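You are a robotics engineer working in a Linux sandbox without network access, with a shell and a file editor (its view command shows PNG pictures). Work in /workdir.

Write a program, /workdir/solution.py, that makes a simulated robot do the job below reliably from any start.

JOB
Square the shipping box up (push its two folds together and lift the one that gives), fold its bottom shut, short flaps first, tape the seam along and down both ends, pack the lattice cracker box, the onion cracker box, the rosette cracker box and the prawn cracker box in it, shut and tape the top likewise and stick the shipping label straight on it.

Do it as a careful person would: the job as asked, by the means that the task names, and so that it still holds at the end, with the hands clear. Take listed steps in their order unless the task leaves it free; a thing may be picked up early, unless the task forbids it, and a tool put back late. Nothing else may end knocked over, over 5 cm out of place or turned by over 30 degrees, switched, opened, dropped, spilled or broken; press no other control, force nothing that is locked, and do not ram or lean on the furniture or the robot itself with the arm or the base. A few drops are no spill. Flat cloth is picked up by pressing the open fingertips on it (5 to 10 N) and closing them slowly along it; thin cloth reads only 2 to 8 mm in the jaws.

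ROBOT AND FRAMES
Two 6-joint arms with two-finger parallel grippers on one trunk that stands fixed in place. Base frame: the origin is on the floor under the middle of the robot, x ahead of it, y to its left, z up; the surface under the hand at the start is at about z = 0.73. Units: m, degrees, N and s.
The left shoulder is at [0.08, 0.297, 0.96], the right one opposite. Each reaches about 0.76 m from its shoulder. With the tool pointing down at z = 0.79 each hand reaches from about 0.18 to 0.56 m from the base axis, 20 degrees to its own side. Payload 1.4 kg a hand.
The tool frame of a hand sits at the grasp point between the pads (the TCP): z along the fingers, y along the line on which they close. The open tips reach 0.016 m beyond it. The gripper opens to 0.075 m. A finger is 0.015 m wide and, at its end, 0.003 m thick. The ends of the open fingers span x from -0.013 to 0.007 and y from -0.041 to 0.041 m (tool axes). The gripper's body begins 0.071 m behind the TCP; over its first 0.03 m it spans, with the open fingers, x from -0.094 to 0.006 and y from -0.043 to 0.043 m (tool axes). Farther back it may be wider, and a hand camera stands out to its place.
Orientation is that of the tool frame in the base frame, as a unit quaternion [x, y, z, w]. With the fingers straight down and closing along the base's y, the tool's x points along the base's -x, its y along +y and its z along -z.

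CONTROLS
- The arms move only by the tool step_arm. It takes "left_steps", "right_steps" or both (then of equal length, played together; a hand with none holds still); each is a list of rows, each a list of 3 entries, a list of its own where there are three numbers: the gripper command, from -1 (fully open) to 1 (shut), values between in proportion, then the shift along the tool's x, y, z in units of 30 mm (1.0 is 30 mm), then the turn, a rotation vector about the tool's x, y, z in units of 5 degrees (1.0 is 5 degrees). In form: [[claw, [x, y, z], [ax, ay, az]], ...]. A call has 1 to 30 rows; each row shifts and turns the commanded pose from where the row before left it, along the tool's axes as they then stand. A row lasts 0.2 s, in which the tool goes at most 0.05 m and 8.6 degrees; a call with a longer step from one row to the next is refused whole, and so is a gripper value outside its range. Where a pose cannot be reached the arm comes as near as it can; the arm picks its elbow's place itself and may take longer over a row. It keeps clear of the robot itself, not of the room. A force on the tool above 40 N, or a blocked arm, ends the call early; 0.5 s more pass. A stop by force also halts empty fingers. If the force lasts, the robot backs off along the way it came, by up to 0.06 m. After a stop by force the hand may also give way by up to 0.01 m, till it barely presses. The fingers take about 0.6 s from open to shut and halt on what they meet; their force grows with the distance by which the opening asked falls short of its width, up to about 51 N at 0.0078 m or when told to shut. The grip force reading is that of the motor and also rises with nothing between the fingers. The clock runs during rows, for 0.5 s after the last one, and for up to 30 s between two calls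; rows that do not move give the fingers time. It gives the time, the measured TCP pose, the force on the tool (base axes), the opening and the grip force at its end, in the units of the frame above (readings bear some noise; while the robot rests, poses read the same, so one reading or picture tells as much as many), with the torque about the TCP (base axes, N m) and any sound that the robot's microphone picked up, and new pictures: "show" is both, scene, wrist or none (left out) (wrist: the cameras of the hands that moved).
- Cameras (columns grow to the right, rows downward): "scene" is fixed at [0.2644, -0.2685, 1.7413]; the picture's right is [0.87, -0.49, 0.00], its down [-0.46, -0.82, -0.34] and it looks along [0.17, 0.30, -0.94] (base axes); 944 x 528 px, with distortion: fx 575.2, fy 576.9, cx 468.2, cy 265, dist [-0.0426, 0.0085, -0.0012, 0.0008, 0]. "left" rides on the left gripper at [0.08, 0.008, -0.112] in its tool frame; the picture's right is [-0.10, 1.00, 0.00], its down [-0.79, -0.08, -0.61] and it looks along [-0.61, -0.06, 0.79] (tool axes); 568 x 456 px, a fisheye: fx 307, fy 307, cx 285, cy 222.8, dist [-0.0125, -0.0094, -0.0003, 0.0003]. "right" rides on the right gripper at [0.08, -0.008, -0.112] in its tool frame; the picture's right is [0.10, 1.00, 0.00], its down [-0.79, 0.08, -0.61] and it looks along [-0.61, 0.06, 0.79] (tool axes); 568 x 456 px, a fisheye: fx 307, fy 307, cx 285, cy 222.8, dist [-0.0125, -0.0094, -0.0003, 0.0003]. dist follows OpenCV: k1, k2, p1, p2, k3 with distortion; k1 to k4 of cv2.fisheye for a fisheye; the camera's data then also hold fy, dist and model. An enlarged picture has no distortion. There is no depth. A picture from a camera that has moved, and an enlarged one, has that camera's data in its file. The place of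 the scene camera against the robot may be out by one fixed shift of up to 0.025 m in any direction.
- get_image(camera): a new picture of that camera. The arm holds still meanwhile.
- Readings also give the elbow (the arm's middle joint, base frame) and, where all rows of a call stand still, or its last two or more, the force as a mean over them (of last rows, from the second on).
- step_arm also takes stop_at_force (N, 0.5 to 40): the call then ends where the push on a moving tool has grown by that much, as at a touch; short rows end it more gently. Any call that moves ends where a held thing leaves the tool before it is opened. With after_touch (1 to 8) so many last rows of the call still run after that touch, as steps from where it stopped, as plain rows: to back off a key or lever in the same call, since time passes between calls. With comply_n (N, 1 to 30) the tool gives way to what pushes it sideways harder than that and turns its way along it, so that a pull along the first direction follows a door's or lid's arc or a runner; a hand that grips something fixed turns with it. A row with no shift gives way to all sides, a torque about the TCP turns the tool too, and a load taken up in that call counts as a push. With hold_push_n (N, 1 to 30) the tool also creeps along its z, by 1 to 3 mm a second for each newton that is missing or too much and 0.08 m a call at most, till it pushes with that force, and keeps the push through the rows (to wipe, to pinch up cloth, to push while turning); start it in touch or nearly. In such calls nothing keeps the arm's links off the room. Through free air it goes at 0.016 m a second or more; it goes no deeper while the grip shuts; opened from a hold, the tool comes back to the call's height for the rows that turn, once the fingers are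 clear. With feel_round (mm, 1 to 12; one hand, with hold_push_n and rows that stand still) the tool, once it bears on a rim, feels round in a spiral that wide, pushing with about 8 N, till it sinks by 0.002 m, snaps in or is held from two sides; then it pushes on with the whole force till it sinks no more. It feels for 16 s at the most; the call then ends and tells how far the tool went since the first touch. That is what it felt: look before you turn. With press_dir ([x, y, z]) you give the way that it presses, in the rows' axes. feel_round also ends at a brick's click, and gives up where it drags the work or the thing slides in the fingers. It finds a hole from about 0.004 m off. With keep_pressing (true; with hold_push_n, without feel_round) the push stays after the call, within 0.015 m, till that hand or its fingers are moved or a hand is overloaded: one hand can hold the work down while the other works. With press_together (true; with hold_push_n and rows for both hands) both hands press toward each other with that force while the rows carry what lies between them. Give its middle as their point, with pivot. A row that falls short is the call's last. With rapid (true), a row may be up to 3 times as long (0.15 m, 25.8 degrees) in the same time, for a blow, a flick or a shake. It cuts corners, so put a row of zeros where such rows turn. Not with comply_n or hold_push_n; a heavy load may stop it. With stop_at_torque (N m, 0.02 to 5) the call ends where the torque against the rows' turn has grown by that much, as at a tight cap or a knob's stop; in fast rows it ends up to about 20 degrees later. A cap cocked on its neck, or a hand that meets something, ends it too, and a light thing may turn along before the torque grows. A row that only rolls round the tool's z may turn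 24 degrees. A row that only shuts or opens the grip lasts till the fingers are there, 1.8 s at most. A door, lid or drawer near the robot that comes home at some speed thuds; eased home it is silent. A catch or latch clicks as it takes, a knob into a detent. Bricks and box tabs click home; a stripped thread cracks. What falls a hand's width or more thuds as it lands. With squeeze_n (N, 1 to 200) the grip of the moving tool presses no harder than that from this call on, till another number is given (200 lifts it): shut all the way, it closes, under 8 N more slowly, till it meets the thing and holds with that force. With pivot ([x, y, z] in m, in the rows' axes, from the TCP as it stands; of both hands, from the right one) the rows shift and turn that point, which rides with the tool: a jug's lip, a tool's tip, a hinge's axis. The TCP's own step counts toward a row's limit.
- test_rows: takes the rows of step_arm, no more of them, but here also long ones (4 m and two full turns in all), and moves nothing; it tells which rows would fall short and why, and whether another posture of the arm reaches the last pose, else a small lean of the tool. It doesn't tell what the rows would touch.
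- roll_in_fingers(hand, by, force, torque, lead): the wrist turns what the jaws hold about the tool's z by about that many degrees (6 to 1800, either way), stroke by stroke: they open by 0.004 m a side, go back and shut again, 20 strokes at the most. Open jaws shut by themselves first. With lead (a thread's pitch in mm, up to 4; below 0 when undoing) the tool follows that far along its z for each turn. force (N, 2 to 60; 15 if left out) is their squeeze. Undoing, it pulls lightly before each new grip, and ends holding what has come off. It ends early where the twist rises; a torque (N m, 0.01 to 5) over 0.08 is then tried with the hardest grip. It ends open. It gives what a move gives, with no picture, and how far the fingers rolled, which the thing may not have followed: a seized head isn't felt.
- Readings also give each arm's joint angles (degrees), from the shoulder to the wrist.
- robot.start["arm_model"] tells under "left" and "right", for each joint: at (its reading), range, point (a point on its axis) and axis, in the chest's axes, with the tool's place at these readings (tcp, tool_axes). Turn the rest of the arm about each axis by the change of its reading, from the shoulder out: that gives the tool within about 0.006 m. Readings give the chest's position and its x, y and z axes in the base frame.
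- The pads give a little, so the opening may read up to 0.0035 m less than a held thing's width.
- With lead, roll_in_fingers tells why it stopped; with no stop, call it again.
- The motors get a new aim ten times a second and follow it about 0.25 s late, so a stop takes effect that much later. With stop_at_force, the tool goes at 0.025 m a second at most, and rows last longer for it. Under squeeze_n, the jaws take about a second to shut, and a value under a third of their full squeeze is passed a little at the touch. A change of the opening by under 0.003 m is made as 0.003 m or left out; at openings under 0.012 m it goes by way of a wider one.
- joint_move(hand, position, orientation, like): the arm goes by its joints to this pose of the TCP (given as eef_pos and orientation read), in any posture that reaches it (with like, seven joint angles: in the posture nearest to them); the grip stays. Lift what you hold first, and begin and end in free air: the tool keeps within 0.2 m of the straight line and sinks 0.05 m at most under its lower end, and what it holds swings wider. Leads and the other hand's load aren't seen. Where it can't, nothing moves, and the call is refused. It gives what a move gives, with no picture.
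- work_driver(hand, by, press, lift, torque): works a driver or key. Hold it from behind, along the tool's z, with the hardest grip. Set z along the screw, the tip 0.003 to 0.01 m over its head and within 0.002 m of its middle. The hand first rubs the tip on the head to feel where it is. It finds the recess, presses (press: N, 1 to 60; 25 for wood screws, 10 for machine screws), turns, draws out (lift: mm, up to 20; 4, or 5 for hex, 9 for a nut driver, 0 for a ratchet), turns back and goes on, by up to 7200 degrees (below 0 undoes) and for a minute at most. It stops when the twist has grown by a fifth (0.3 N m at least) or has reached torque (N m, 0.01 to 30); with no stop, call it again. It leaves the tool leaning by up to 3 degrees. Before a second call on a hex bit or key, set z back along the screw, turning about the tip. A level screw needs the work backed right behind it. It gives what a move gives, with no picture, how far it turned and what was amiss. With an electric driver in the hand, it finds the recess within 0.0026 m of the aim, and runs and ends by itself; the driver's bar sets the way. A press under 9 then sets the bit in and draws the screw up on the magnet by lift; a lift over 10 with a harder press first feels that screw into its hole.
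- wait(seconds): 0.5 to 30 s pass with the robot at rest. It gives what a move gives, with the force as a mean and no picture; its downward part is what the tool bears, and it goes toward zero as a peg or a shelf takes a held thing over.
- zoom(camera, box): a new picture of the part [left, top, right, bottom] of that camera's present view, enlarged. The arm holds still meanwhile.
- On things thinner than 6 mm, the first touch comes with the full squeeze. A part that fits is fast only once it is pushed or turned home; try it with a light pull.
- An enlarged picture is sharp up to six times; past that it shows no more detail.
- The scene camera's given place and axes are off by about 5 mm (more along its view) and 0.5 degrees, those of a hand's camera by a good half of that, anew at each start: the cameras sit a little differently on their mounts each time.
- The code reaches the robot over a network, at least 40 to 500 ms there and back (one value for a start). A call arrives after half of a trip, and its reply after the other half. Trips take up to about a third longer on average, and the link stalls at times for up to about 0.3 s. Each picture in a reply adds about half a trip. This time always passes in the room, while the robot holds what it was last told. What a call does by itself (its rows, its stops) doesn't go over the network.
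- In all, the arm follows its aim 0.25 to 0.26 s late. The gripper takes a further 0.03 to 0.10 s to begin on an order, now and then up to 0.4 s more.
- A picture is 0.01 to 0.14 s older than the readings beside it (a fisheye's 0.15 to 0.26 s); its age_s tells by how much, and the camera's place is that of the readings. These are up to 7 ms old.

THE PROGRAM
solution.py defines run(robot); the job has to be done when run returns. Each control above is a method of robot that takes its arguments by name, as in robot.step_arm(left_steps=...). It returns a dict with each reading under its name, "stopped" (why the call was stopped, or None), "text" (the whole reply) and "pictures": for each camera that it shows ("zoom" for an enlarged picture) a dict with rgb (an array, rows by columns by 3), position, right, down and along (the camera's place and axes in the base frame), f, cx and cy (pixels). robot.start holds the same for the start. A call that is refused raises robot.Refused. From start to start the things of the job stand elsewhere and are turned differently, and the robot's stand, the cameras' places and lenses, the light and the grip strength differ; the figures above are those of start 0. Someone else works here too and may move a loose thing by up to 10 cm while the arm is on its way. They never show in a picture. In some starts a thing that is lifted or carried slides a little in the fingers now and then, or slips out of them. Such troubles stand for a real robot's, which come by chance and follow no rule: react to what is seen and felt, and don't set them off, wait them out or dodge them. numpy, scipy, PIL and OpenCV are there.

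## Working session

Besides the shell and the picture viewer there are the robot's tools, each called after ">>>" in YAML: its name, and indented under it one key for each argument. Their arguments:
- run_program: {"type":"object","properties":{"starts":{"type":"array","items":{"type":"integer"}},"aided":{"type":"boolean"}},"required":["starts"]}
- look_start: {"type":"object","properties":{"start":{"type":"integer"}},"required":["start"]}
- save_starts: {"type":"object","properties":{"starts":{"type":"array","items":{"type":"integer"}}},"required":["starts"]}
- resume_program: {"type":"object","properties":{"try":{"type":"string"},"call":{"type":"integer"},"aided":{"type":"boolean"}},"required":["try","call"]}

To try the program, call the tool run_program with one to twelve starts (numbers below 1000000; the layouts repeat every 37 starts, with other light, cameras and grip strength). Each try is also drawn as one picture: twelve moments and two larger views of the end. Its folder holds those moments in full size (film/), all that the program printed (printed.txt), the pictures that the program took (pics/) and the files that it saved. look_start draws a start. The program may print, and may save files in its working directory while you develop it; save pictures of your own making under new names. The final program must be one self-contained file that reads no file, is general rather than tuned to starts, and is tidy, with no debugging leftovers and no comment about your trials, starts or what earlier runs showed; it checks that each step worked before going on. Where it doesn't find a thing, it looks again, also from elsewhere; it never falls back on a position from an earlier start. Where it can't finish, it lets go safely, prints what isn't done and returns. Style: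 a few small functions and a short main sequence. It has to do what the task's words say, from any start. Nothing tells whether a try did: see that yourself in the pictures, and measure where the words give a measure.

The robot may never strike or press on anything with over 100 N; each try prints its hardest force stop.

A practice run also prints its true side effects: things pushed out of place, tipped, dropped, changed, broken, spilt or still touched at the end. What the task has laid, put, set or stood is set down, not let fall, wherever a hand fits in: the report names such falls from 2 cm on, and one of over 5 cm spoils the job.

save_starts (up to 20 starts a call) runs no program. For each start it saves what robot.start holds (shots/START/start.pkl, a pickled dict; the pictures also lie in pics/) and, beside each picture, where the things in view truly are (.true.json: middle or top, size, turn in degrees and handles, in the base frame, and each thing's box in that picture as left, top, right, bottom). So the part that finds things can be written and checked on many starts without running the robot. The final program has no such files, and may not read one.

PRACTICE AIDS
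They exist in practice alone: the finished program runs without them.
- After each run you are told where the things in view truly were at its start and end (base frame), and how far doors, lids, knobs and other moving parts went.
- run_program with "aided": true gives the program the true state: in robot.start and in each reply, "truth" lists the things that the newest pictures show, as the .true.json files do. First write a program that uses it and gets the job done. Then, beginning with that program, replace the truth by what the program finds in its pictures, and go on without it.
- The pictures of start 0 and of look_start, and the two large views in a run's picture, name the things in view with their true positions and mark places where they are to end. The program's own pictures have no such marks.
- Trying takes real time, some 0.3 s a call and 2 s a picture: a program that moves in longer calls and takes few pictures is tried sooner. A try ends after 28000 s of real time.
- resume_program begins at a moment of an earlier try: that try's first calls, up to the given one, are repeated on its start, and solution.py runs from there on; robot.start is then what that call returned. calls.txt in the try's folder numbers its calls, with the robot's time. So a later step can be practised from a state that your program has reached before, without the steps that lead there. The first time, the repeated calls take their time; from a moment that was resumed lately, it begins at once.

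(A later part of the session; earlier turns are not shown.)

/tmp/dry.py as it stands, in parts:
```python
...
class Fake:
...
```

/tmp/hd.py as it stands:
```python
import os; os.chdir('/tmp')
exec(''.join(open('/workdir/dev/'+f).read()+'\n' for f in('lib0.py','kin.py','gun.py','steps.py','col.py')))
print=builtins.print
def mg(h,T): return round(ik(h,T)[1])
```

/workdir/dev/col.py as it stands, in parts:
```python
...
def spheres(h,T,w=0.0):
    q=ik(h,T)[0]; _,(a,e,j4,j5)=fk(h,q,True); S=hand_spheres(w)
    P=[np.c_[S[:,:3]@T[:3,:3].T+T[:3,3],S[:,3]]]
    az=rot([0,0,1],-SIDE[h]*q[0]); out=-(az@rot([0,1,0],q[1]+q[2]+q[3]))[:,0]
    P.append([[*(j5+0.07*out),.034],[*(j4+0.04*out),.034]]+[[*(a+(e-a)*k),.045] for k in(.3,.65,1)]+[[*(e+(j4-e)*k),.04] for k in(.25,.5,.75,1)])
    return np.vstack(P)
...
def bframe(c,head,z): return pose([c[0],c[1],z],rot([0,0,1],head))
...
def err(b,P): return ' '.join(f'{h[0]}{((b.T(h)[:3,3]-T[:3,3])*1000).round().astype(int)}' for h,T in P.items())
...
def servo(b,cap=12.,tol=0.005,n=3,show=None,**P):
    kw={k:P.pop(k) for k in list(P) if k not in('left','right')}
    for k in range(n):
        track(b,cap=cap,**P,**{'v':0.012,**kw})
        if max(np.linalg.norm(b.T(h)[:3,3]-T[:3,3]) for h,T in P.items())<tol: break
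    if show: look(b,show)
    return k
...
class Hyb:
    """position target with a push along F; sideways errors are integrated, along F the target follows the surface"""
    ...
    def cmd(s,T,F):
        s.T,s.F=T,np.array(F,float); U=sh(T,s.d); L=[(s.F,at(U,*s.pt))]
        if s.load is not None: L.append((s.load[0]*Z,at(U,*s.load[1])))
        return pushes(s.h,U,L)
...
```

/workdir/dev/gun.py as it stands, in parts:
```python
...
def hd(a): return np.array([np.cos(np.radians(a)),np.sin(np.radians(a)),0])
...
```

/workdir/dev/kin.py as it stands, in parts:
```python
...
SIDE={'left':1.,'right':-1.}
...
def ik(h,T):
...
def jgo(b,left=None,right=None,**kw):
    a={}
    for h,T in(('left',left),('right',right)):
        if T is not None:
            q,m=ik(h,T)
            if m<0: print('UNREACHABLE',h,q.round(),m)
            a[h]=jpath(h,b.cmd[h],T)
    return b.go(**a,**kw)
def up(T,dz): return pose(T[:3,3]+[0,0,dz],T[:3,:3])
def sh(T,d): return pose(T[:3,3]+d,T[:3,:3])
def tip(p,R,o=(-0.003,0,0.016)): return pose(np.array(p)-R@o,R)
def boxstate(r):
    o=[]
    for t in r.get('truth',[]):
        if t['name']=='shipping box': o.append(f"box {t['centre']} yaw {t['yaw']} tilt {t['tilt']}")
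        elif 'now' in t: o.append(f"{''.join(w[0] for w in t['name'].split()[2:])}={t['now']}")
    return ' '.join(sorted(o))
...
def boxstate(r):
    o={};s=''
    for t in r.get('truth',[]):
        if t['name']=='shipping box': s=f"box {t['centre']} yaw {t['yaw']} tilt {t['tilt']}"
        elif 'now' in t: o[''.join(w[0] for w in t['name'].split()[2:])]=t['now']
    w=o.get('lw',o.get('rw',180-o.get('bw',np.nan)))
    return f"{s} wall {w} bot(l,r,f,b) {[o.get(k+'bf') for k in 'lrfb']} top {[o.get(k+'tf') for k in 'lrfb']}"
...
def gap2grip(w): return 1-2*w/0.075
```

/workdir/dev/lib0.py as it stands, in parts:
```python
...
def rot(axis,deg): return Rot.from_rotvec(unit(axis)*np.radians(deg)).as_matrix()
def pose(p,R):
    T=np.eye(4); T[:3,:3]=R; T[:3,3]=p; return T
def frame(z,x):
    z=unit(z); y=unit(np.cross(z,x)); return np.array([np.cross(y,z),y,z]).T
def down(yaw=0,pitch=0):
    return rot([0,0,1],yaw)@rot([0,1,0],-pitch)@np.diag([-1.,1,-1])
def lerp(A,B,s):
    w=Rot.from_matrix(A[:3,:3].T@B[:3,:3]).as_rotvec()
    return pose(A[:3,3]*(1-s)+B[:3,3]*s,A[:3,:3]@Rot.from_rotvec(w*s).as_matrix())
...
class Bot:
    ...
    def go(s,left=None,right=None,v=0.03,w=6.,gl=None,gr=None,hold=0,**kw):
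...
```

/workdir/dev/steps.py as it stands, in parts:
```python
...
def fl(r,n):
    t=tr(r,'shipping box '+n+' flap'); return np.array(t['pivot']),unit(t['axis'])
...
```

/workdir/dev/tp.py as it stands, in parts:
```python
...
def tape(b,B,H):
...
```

View /workdir/pics/a.png

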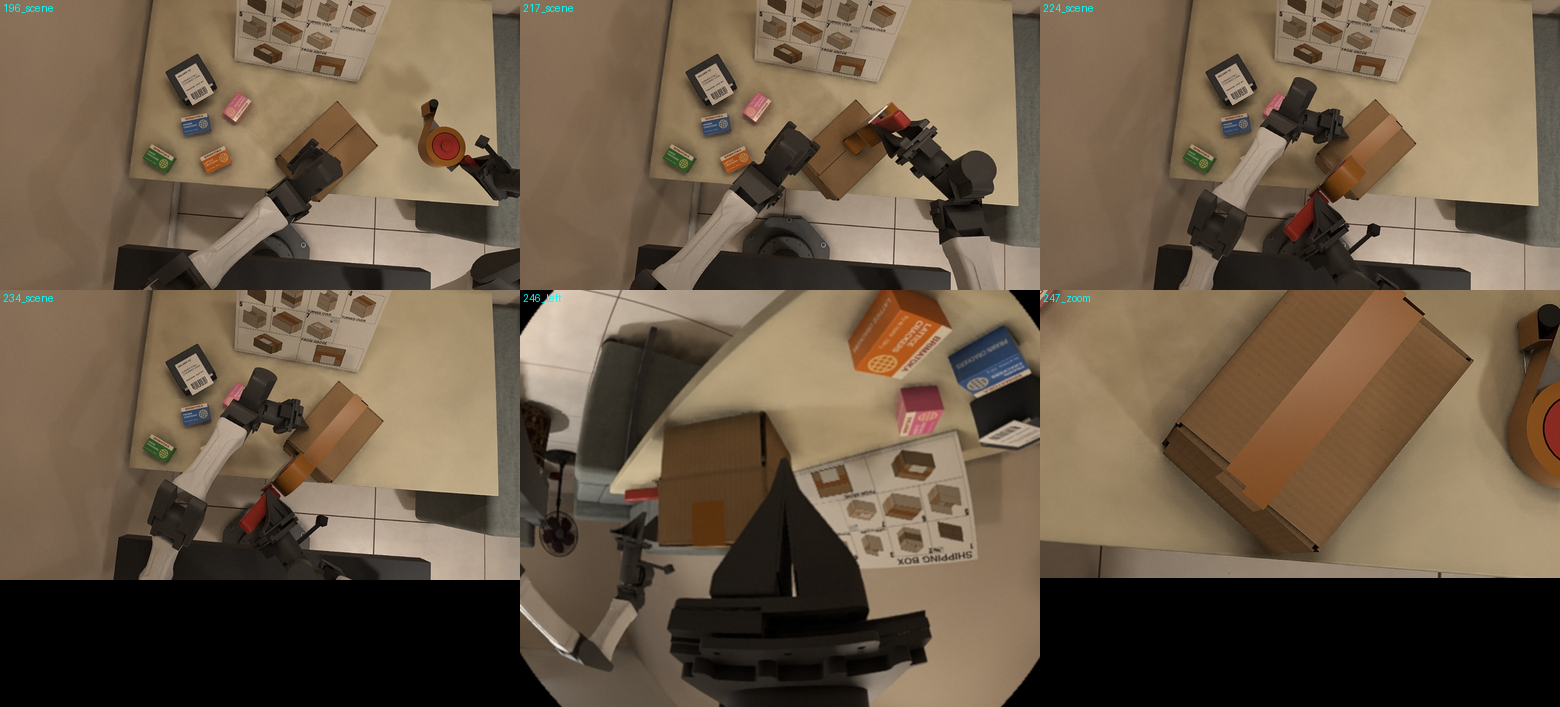

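```bash
cd /workdir
cat /tmp/top.py; cat lay.py; ls shots/0 shots/0/* | head -20
```

```text
import os,sys; os.chdir('/tmp'); sys.path.insert(0,'/workdir')
exec(open('/workdir/dev/lib0.py').read()); os.chdir('/workdir')
from lay import truth
S=0.005; xs=np.arange(1.0,-0.1,-S); ys=np.arange(0.65,-0.8,-S)
X,Y=np.meshgrid(xs,ys,indexing='ij'); tiles=[]
for s in map(int,sys.argv[1:]):
    p=pickle.load(open(f'shots/{s}/start.pkl','rb'))['pictures']['scene']
    uv=project(p,np.c_[X.ravel(),Y.ravel(),np.full(X.size,0.73)]).astype(np.float32).reshape(*X.shape,2)
    im=cv2.remap(cv2.GaussianBlur(p['rgb'],(0,0),1),uv[...,0],uv[...,1],cv2.INTER_LINEAR)
    px=lambda x,y:(int((0.65-y)/S),int((1.0-x)/S))
    for y in(0.3,-0.3): cv2.circle(im,px(0.06,y),3,(255,0,0),-1)
    for x in(0.2,0.4,0.6):
        for y in (-0.4,-0.2,0,0.2): cv2.circle(im,px(x,y),1,(0,255,255),-1)
    cv2.putText(im,str(s),(3,14),0,0.5,(0,255,0),1); tiles.append(im)
while len(tiles)%5: tiles.append(tiles[0]*0)
Image.fromarray(np.vstack([np.hstack(tiles[i:i+5]) for i in range(0,len(tiles),5)])).save('pics/a.png')
import json,glob,pickle,numpy as np
def truth(s):
    th={}
    for c in ['scene','left','right']:
        for t in json.load(open(f'shots/{s}/pics/000_{c}.true.json'))['things']:
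            th.setdefault(t['name'],t)
    return th
if __name__=='__main__':
  for s in range(37):
    th=truth(s)
    d=pickle.load(open(f'shots/{s}/start.pkl','rb'))
    i=th['shipping box inside']; yaw=np.radians(i['yaw'])
    u=np.array([np.cos(yaw),np.sin(yaw)]); v=np.array([-u[1],u[0]])
    c=np.array(i['top'][:2])+0.045*v
    mid=c+0.08*u
    g=th.get('red tape gun'); f=th.get('label feeder'); l=th.get('shipping label')
    print(s,'flatmid',mid.round(3),'yaw',i['yaw'],'| label',l and (l['centre'][:2],l['yaw']),'| gun',g and (g['centre'][:2],g['yaw'],g['handles']),'| cam',d['pictures']['scene']['position'].round(2),round(d['pictures']['scene']['f']), 'L',np.round(d['left_eef_pos'],2),'R',np.round(d['right_eef_pos'],2))
shots/0/start.pkl

shots/0:
pics
start.pkl

shots/0/pics:
000_left.json
000_left.png
000_left.true.json
000_right.json
000_right.png
000_right.true.json
000_scene.json
000_scene.png
000_scene.true.json
```

```bash
cd /workdir; sed -i 's/S=0.005; xs=np.arange(1.0,-0.1,-S); ys=np.arange(0.65,-0.8,-S)/S=0.0055; xs=np.arange(1.0,-0.05,-S); ys=np.arange(0.65,-0.8,-S)/; s/%5/%7/; s/i:i+5/i:i+7/; s/len(tiles),5/len(tiles),7/' /tmp/top.py; python3 /tmp/top.py $(seq 0 36)
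```

```text
(no output)
```

View /workdir/pics/a.png

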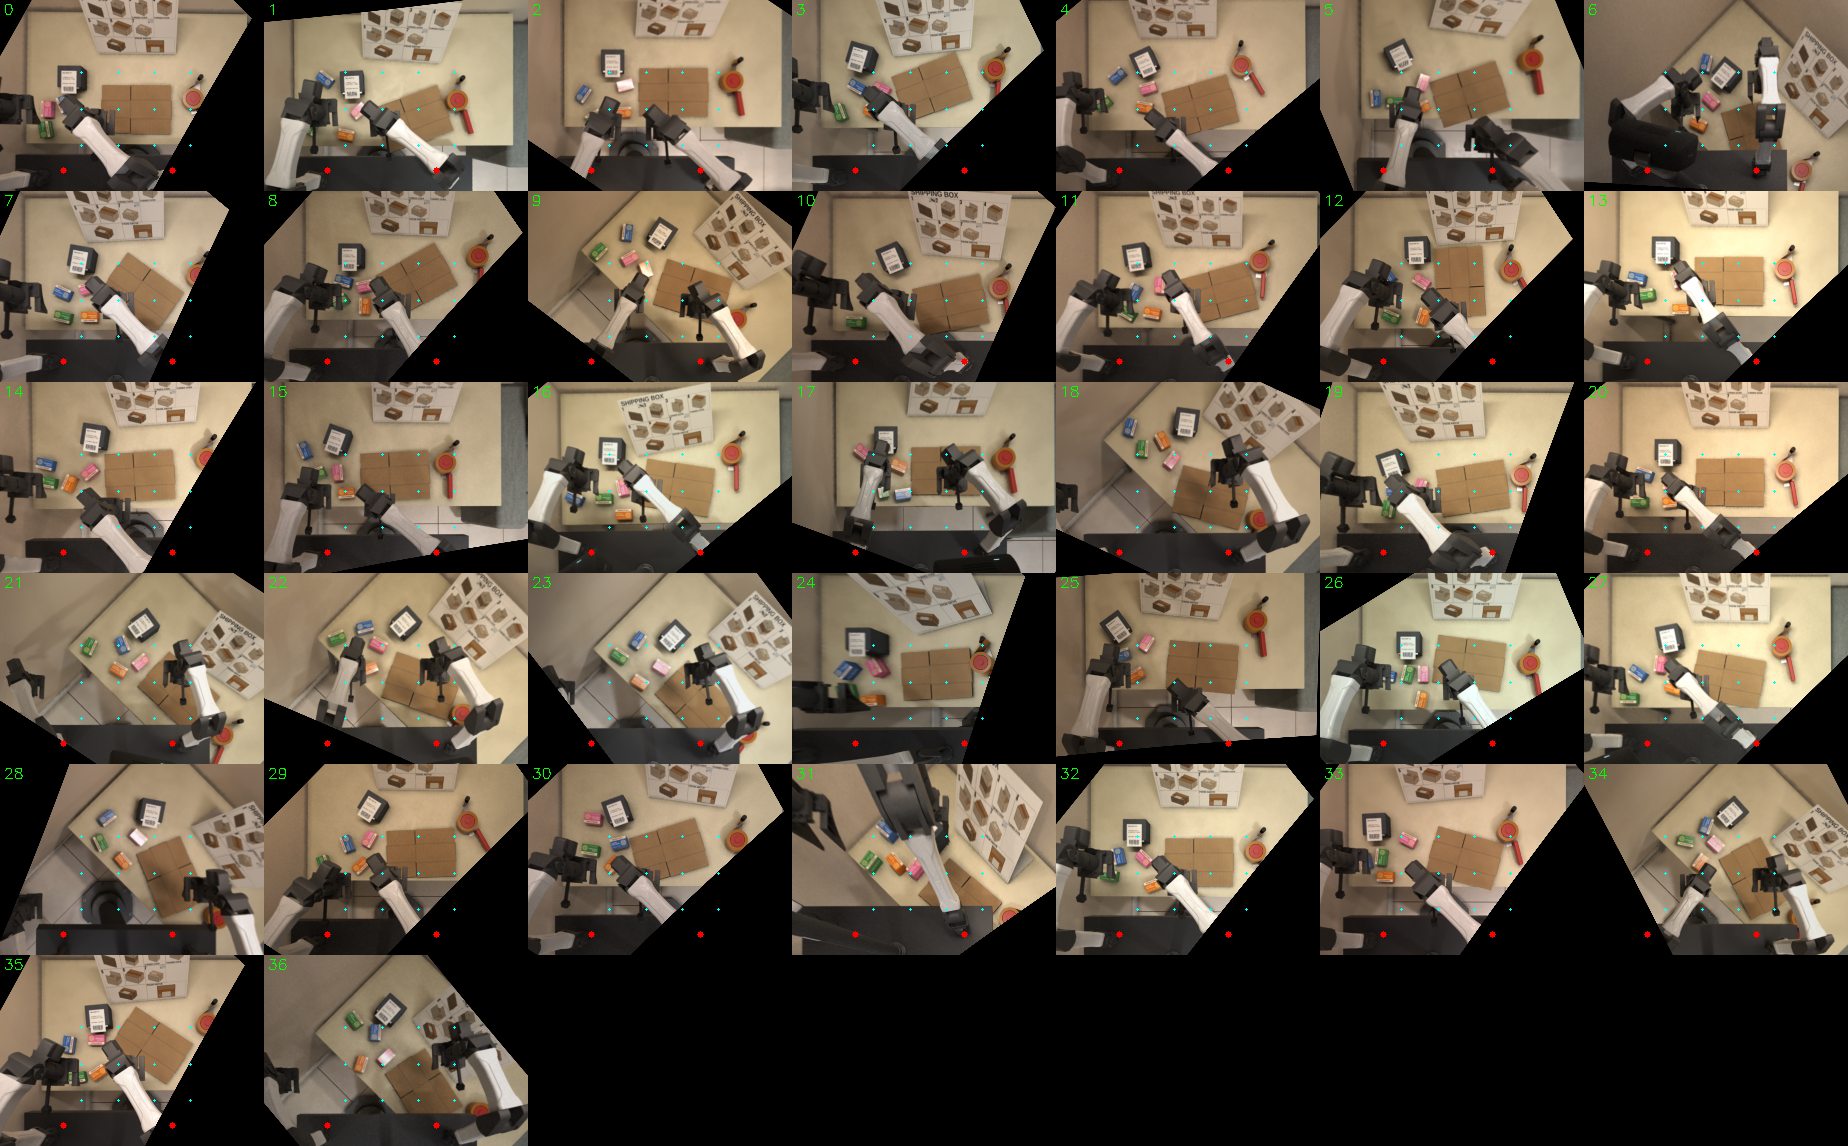

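```bash
cd /workdir
cat > dev/fl.py <<'E'
def clamp_pose(e,lam,psi,s,zc):
    e=np.array(e,float); d=rot([0,1,0],psi)@[0,0,-1.]; l=np.radians(lam)
    return tip(-0.082*e+[0,0,zc],frame(np.sin(l)*e+np.cos(l)*d,s*(np.cos(l)*e-np.sin(l)*d)),(0.007 if s>0 else -0.013,0,0.016))
def clamp_search(h,Ms,zc=-0.01):
    o=[]
    for lam,s in((42,1),(52,1),(65,1),(52,-1),(60,-1),(70,-1)):
        for psi in range(0,360,10):
            Hh=clamp_pose([0,-SIDE[h],0],lam,psi,s,zc); m=99
            for M in Ms:
                T=M@Hh; m=min(m,ik(h,T)[1])
                if m<0: break
                S=spheres(h,T,0.055); m=min(m,((S[:,2]-S[:,3]).min()-0.73)*1000)
            o.append((round(m),lam,s,psi))
    return max(o)
def boxat(c,hdg,k):
    return bframe(c,hdg,(0.861,0.842,0.786)[k])@pose([0,0,0],rot([0,1,0],90*k))
def tumble(b,M0,M1,par,F=6,zc=-0.01):
    Hh={h:clamp_pose([0,-SIDE[h],0],par[h][1],par[h][3],par[h][2],zc) for h in SIDE}
    P=lambda M,o=0: {h:sh(M@Hh[h],o*SIDE[h]*M[:3,1]) for h in SIDE}
    g=gap2grip(0.055); jgo(b,**{h:up(T,0.03) for h,T in P(M0,0.05).items()},gl=g,gr=g); servo(b,**P(M0,0.015),n=2)
    Y={h:Hyb(h) for h in SIDE}
    for h in SIDE: Y[h].d=b.cmd[h][:3,3]-P(M0,0.015)[h][:3,3]
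    def mv(Ms,f,show=None):
        path={h:[Y[h].cmd(P(M)[h],-f*SIDE[h]*M[:3,1]) for M in Ms] for h in SIDE}; b.go(**path,v=0.012,w=4,show='scene'); M=Ms[-1]; n=M[:3,1]
        for h in SIDE:
            e=P(M)[h][:3,3]-b.T(h)[:3,3]; Y[h].d+=0.6*(e-(e@n)*n)
        s=boxstate(b.r); print(err(b,P(M)),s[:s.find('wall')],b.r.get('heard',''))
    mv([M0],2); mv([M0],F); mv([up(M0,0.03)],F)
    for s in(0.33,0.66,1): mv([up(lerp(M0,M1,s),0.02+0.045*np.sin(np.pi*s))],F)
    mv([up(M1,-0.004)],F); mv([M1],0); b.go(**{h:[P(M1,0.04)[h],up(P(M1,0.06)[h],0.05)] for h in SIDE},v=0.015,show='scene'); print(boxstate(b.r))
E
cat > /tmp/t8.py <<'E'
exec(open('/tmp/hd.py').read()); exec(open('/workdir/dev/fl.py').read())
import itertools
for c0,h0 in(((0.504,-0.148),-36),((0.47,-0.12),-43)):
  o=[]
  for x,y,h1 in itertools.product((0.44,0.49),(-0.14,-0.08),(-25,-10,5)):
    M0=boxat(c0,h0,0); M1=boxat((x,y),h1,1); Ms=[M0,M1,up(lerp(M0,M1,.5),.06)]; r=[clamp_search(h,Ms) for h in SIDE]; o.append((min(r)[0],x,y,h1,r))
  print(c0,*sorted(o)[-3:],sep='\n')
o=[]
for x,y,h1 in itertools.product((0.44,0.49),(-0.14,-0.08),(-25,-10,5)):
  for c2,h2 in(((0.46,-0.07),-40),((0.46,-0.07),-22)):
    M0=boxat((x,y),h1,1); M1=boxat(c2,h2,2); Ms=[M0,M1,up(lerp(M0,M1,.5),.06)]; r=[clamp_search(h,Ms) for h in SIDE]; o.append((min(r)[0],x,y,h1,h2,r))
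print(*sorted(o)[-12:],sep='\n')
E
python3 /tmp/t8.py
```

```text
(0.504, -0.148)
(15, 0.44, -0.08, -10, [(23, 52, -1, 280), (15, 60, -1, 310)])
(18, 0.44, -0.14, -25, [(18, 42, 1, 260), (18, 60, -1, 320)])
(18, 0.44, -0.08, -25, [(18, 42, 1, 270), (20, 52, -1, 320)])
(0.47, -0.12)
(10, 0.44, -0.08, -10, [(17, 42, 1, 290), (10, 52, -1, 310)])
(12, 0.44, -0.14, -25, [(12, 52, 1, 260), (13, 52, -1, 320)])
(17, 0.44, -0.08, -25, [(18, 42, 1, 270), (17, 52, -1, 330)])
(0, 0.44, -0.08, -10, -22, [(0, 70, -1, 190), (21, 52, -1, 230)])
(0, 0.44, -0.08, 5, -40, [(0, 70, -1, 0), (24, 52, -1, 210)])
(0, 0.44, -0.08, 5, -22, [(0, 70, -1, 0), (24, 52, -1, 210)])
(0, 0.49, -0.14, -10, -40, [(0, 52, 1, 290), (29, 60, -1, 220)])
(0, 0.49, -0.14, 5, -40, [(0, 65, 1, 0), (15, 52, -1, 200)])
(0, 0.49, -0.14, 5, -22, [(0, 65, 1, 0), (15, 52, -1, 200)])
(3, 0.49, -0.08, -10, -22, [(3, 52, 1, 180), (26, 52, -1, 220)])
(7, 0.44, -0.08, -25, -22, [(7, 52, 1, 180), (14, 60, -1, 240)])
(7, 0.49, -0.14, -10, -22, [(7, 65, 1, 170), (26, 52, -1, 220)])
(8, 0.44, -0.14, -25, -22, [(8, 52, 1, 180), (14, 60, -1, 240)])
(10, 0.49, -0.08, -25, -22, [(10, 42, 1, 180), (22, 52, -1, 230)])
(14, 0.49, -0.14, -25, -22, [(14, 42, 1, 180), (21, 52, -1, 230)])
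```

```bash
cd /workdir; tail -1 runs/062_start25/calls.txt; cat > dev/e31.py <<'E'
def run(robot):
    b=Bot(robot,'062_start25'); jgo(b,left=pose([0.3,0.2,1.0],down(-20,40)),right=pose([0.3,-0.42,0.98],down(20,30)))
    M=[boxat((0.505,-0.149),-36,0),boxat((0.475,-0.13),-25,1),boxat((0.455,-0.065),-22,2)]
    for k in(0,1):
        Ms=[M[k],M[k+1],up(lerp(M[k],M[k+1],.5),.06)]; par={h:clamp_search(h,Ms) for h in SIDE}; print(par)
        tumble(b,M[k],M[k+1],par)
E
dev/mk.sh dev/lib0.py dev/kin.py dev/gun.py dev/steps.py dev/col.py dev/tp.py dev/fl.py dev/e31.py
cat > /tmp/d1.py <<'E'
exec(open('/tmp/dry.py').read())
run(Fake('062_start25',378))
E
python3 /tmp/d1.py | cut -c1-200 | grep -v "^l\["
```

```text
202 377.9 s zoom
{'left': (9, 60, -1, 260), 'right': (19, 60, -1, 320)}
LOW {'left': 7, 'right': 14} 267 ['jgo:137', 'tumble:617'] {'left': array([ 17.,  82.,  64., -81.,  12., -74.]), 'right': array([ -7.,   2., 161., -45.,  53., -62.])}
LOW {'left': 8, 'right': 14} 197 ['track:380', 'servo:443', 'tumble:617'] {'left': array([ 21.,  84.,  67., -80.,  15., -80.]), 'right': array([  0.,  17., 158., -59.,  60., -58.])}
  clamp left [ 27.  75.  24.  72.  26. -92.] -5
LOW {'left': 1, 'right': 15} 118 ['mv:621', 'tumble:626'] {'left': array([ 27.,  75.,  30.,  72.,  26., -92.]), 'right': array([ -9.,  49.,  88.,  65.,  17., -62.])}
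  clamp left [ 27.  76.  27.  72.  26. -92.] -2
  clamp left [ 27.  77.  23.  73.  26. -92.] -6Traceback (most recent call last):
  File "/tmp/d1.py", line 2, in <module>
    run(Fake('062_start25',378))
    ~~~^^^^^^^^^^^^^^^^^^^^^^^^^
  File "<string>", line 633, in run
  File "<string>", line 627, in tumble
  File "<string>", line 621, in mv
  File "<string>", line 47, in go
  File "<string>", line 188, in within
AssertionError: ('unreachable', 'left', array([ 27.,  81.,  14.,  76.,  26., -92.]), np.float64(-14.990172303888334))
```

```bash
cd /workdir; ls dev runs | head -120
```

```text
dev:
calchk.py
cam.py
col.py
crop.py
e1.py
e10.py
e11.py
e12.py
e13.py
e14.py
e15.py
e16.py
e17.py
e18.py
e19.py
e2.py
e20.py
e21.py
e22.py
e23.py
e24.py
e25.py
e26.py
e27.py
e28.py
e29.py
e3.py
e30.py
e31.py
e4.py
e5.py
e6.py
e7.py
e8.py
e9.py
fl.py
gun.py
gunshape.py
kin.py
last.sh
lib0.py
mk.sh
mont.py
steps.py
tp.py

runs:
003_start1
004_start0
005_start0
006_start0
007_start0
008_start25
009_start25
010_start25
011_start25
012_start25
013_start0
014_start0
015_start0
016_start25
017_start25
018_start25
019_start4
020_start4
021_start4
022_start4
023_start0
023_start4
024_start25
025_start0
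026_start0
027_start0
028_start0
029_start25
030_start25
031_start25
032_start25
033_start25
034_start25
035_start25
036_start25
037_start25
038_start25
039_start25
040_start25
041_start25
042_start25
043_start25
044_start25
045_start25
046_start25
047_start25
048_start25
049_start25
050_start25
051_start25
052_start25
053_start25
054_start25
055_start25
056_start25
057_start25
058_start25
059_start25
060_start25
061_start25
062_start25
```

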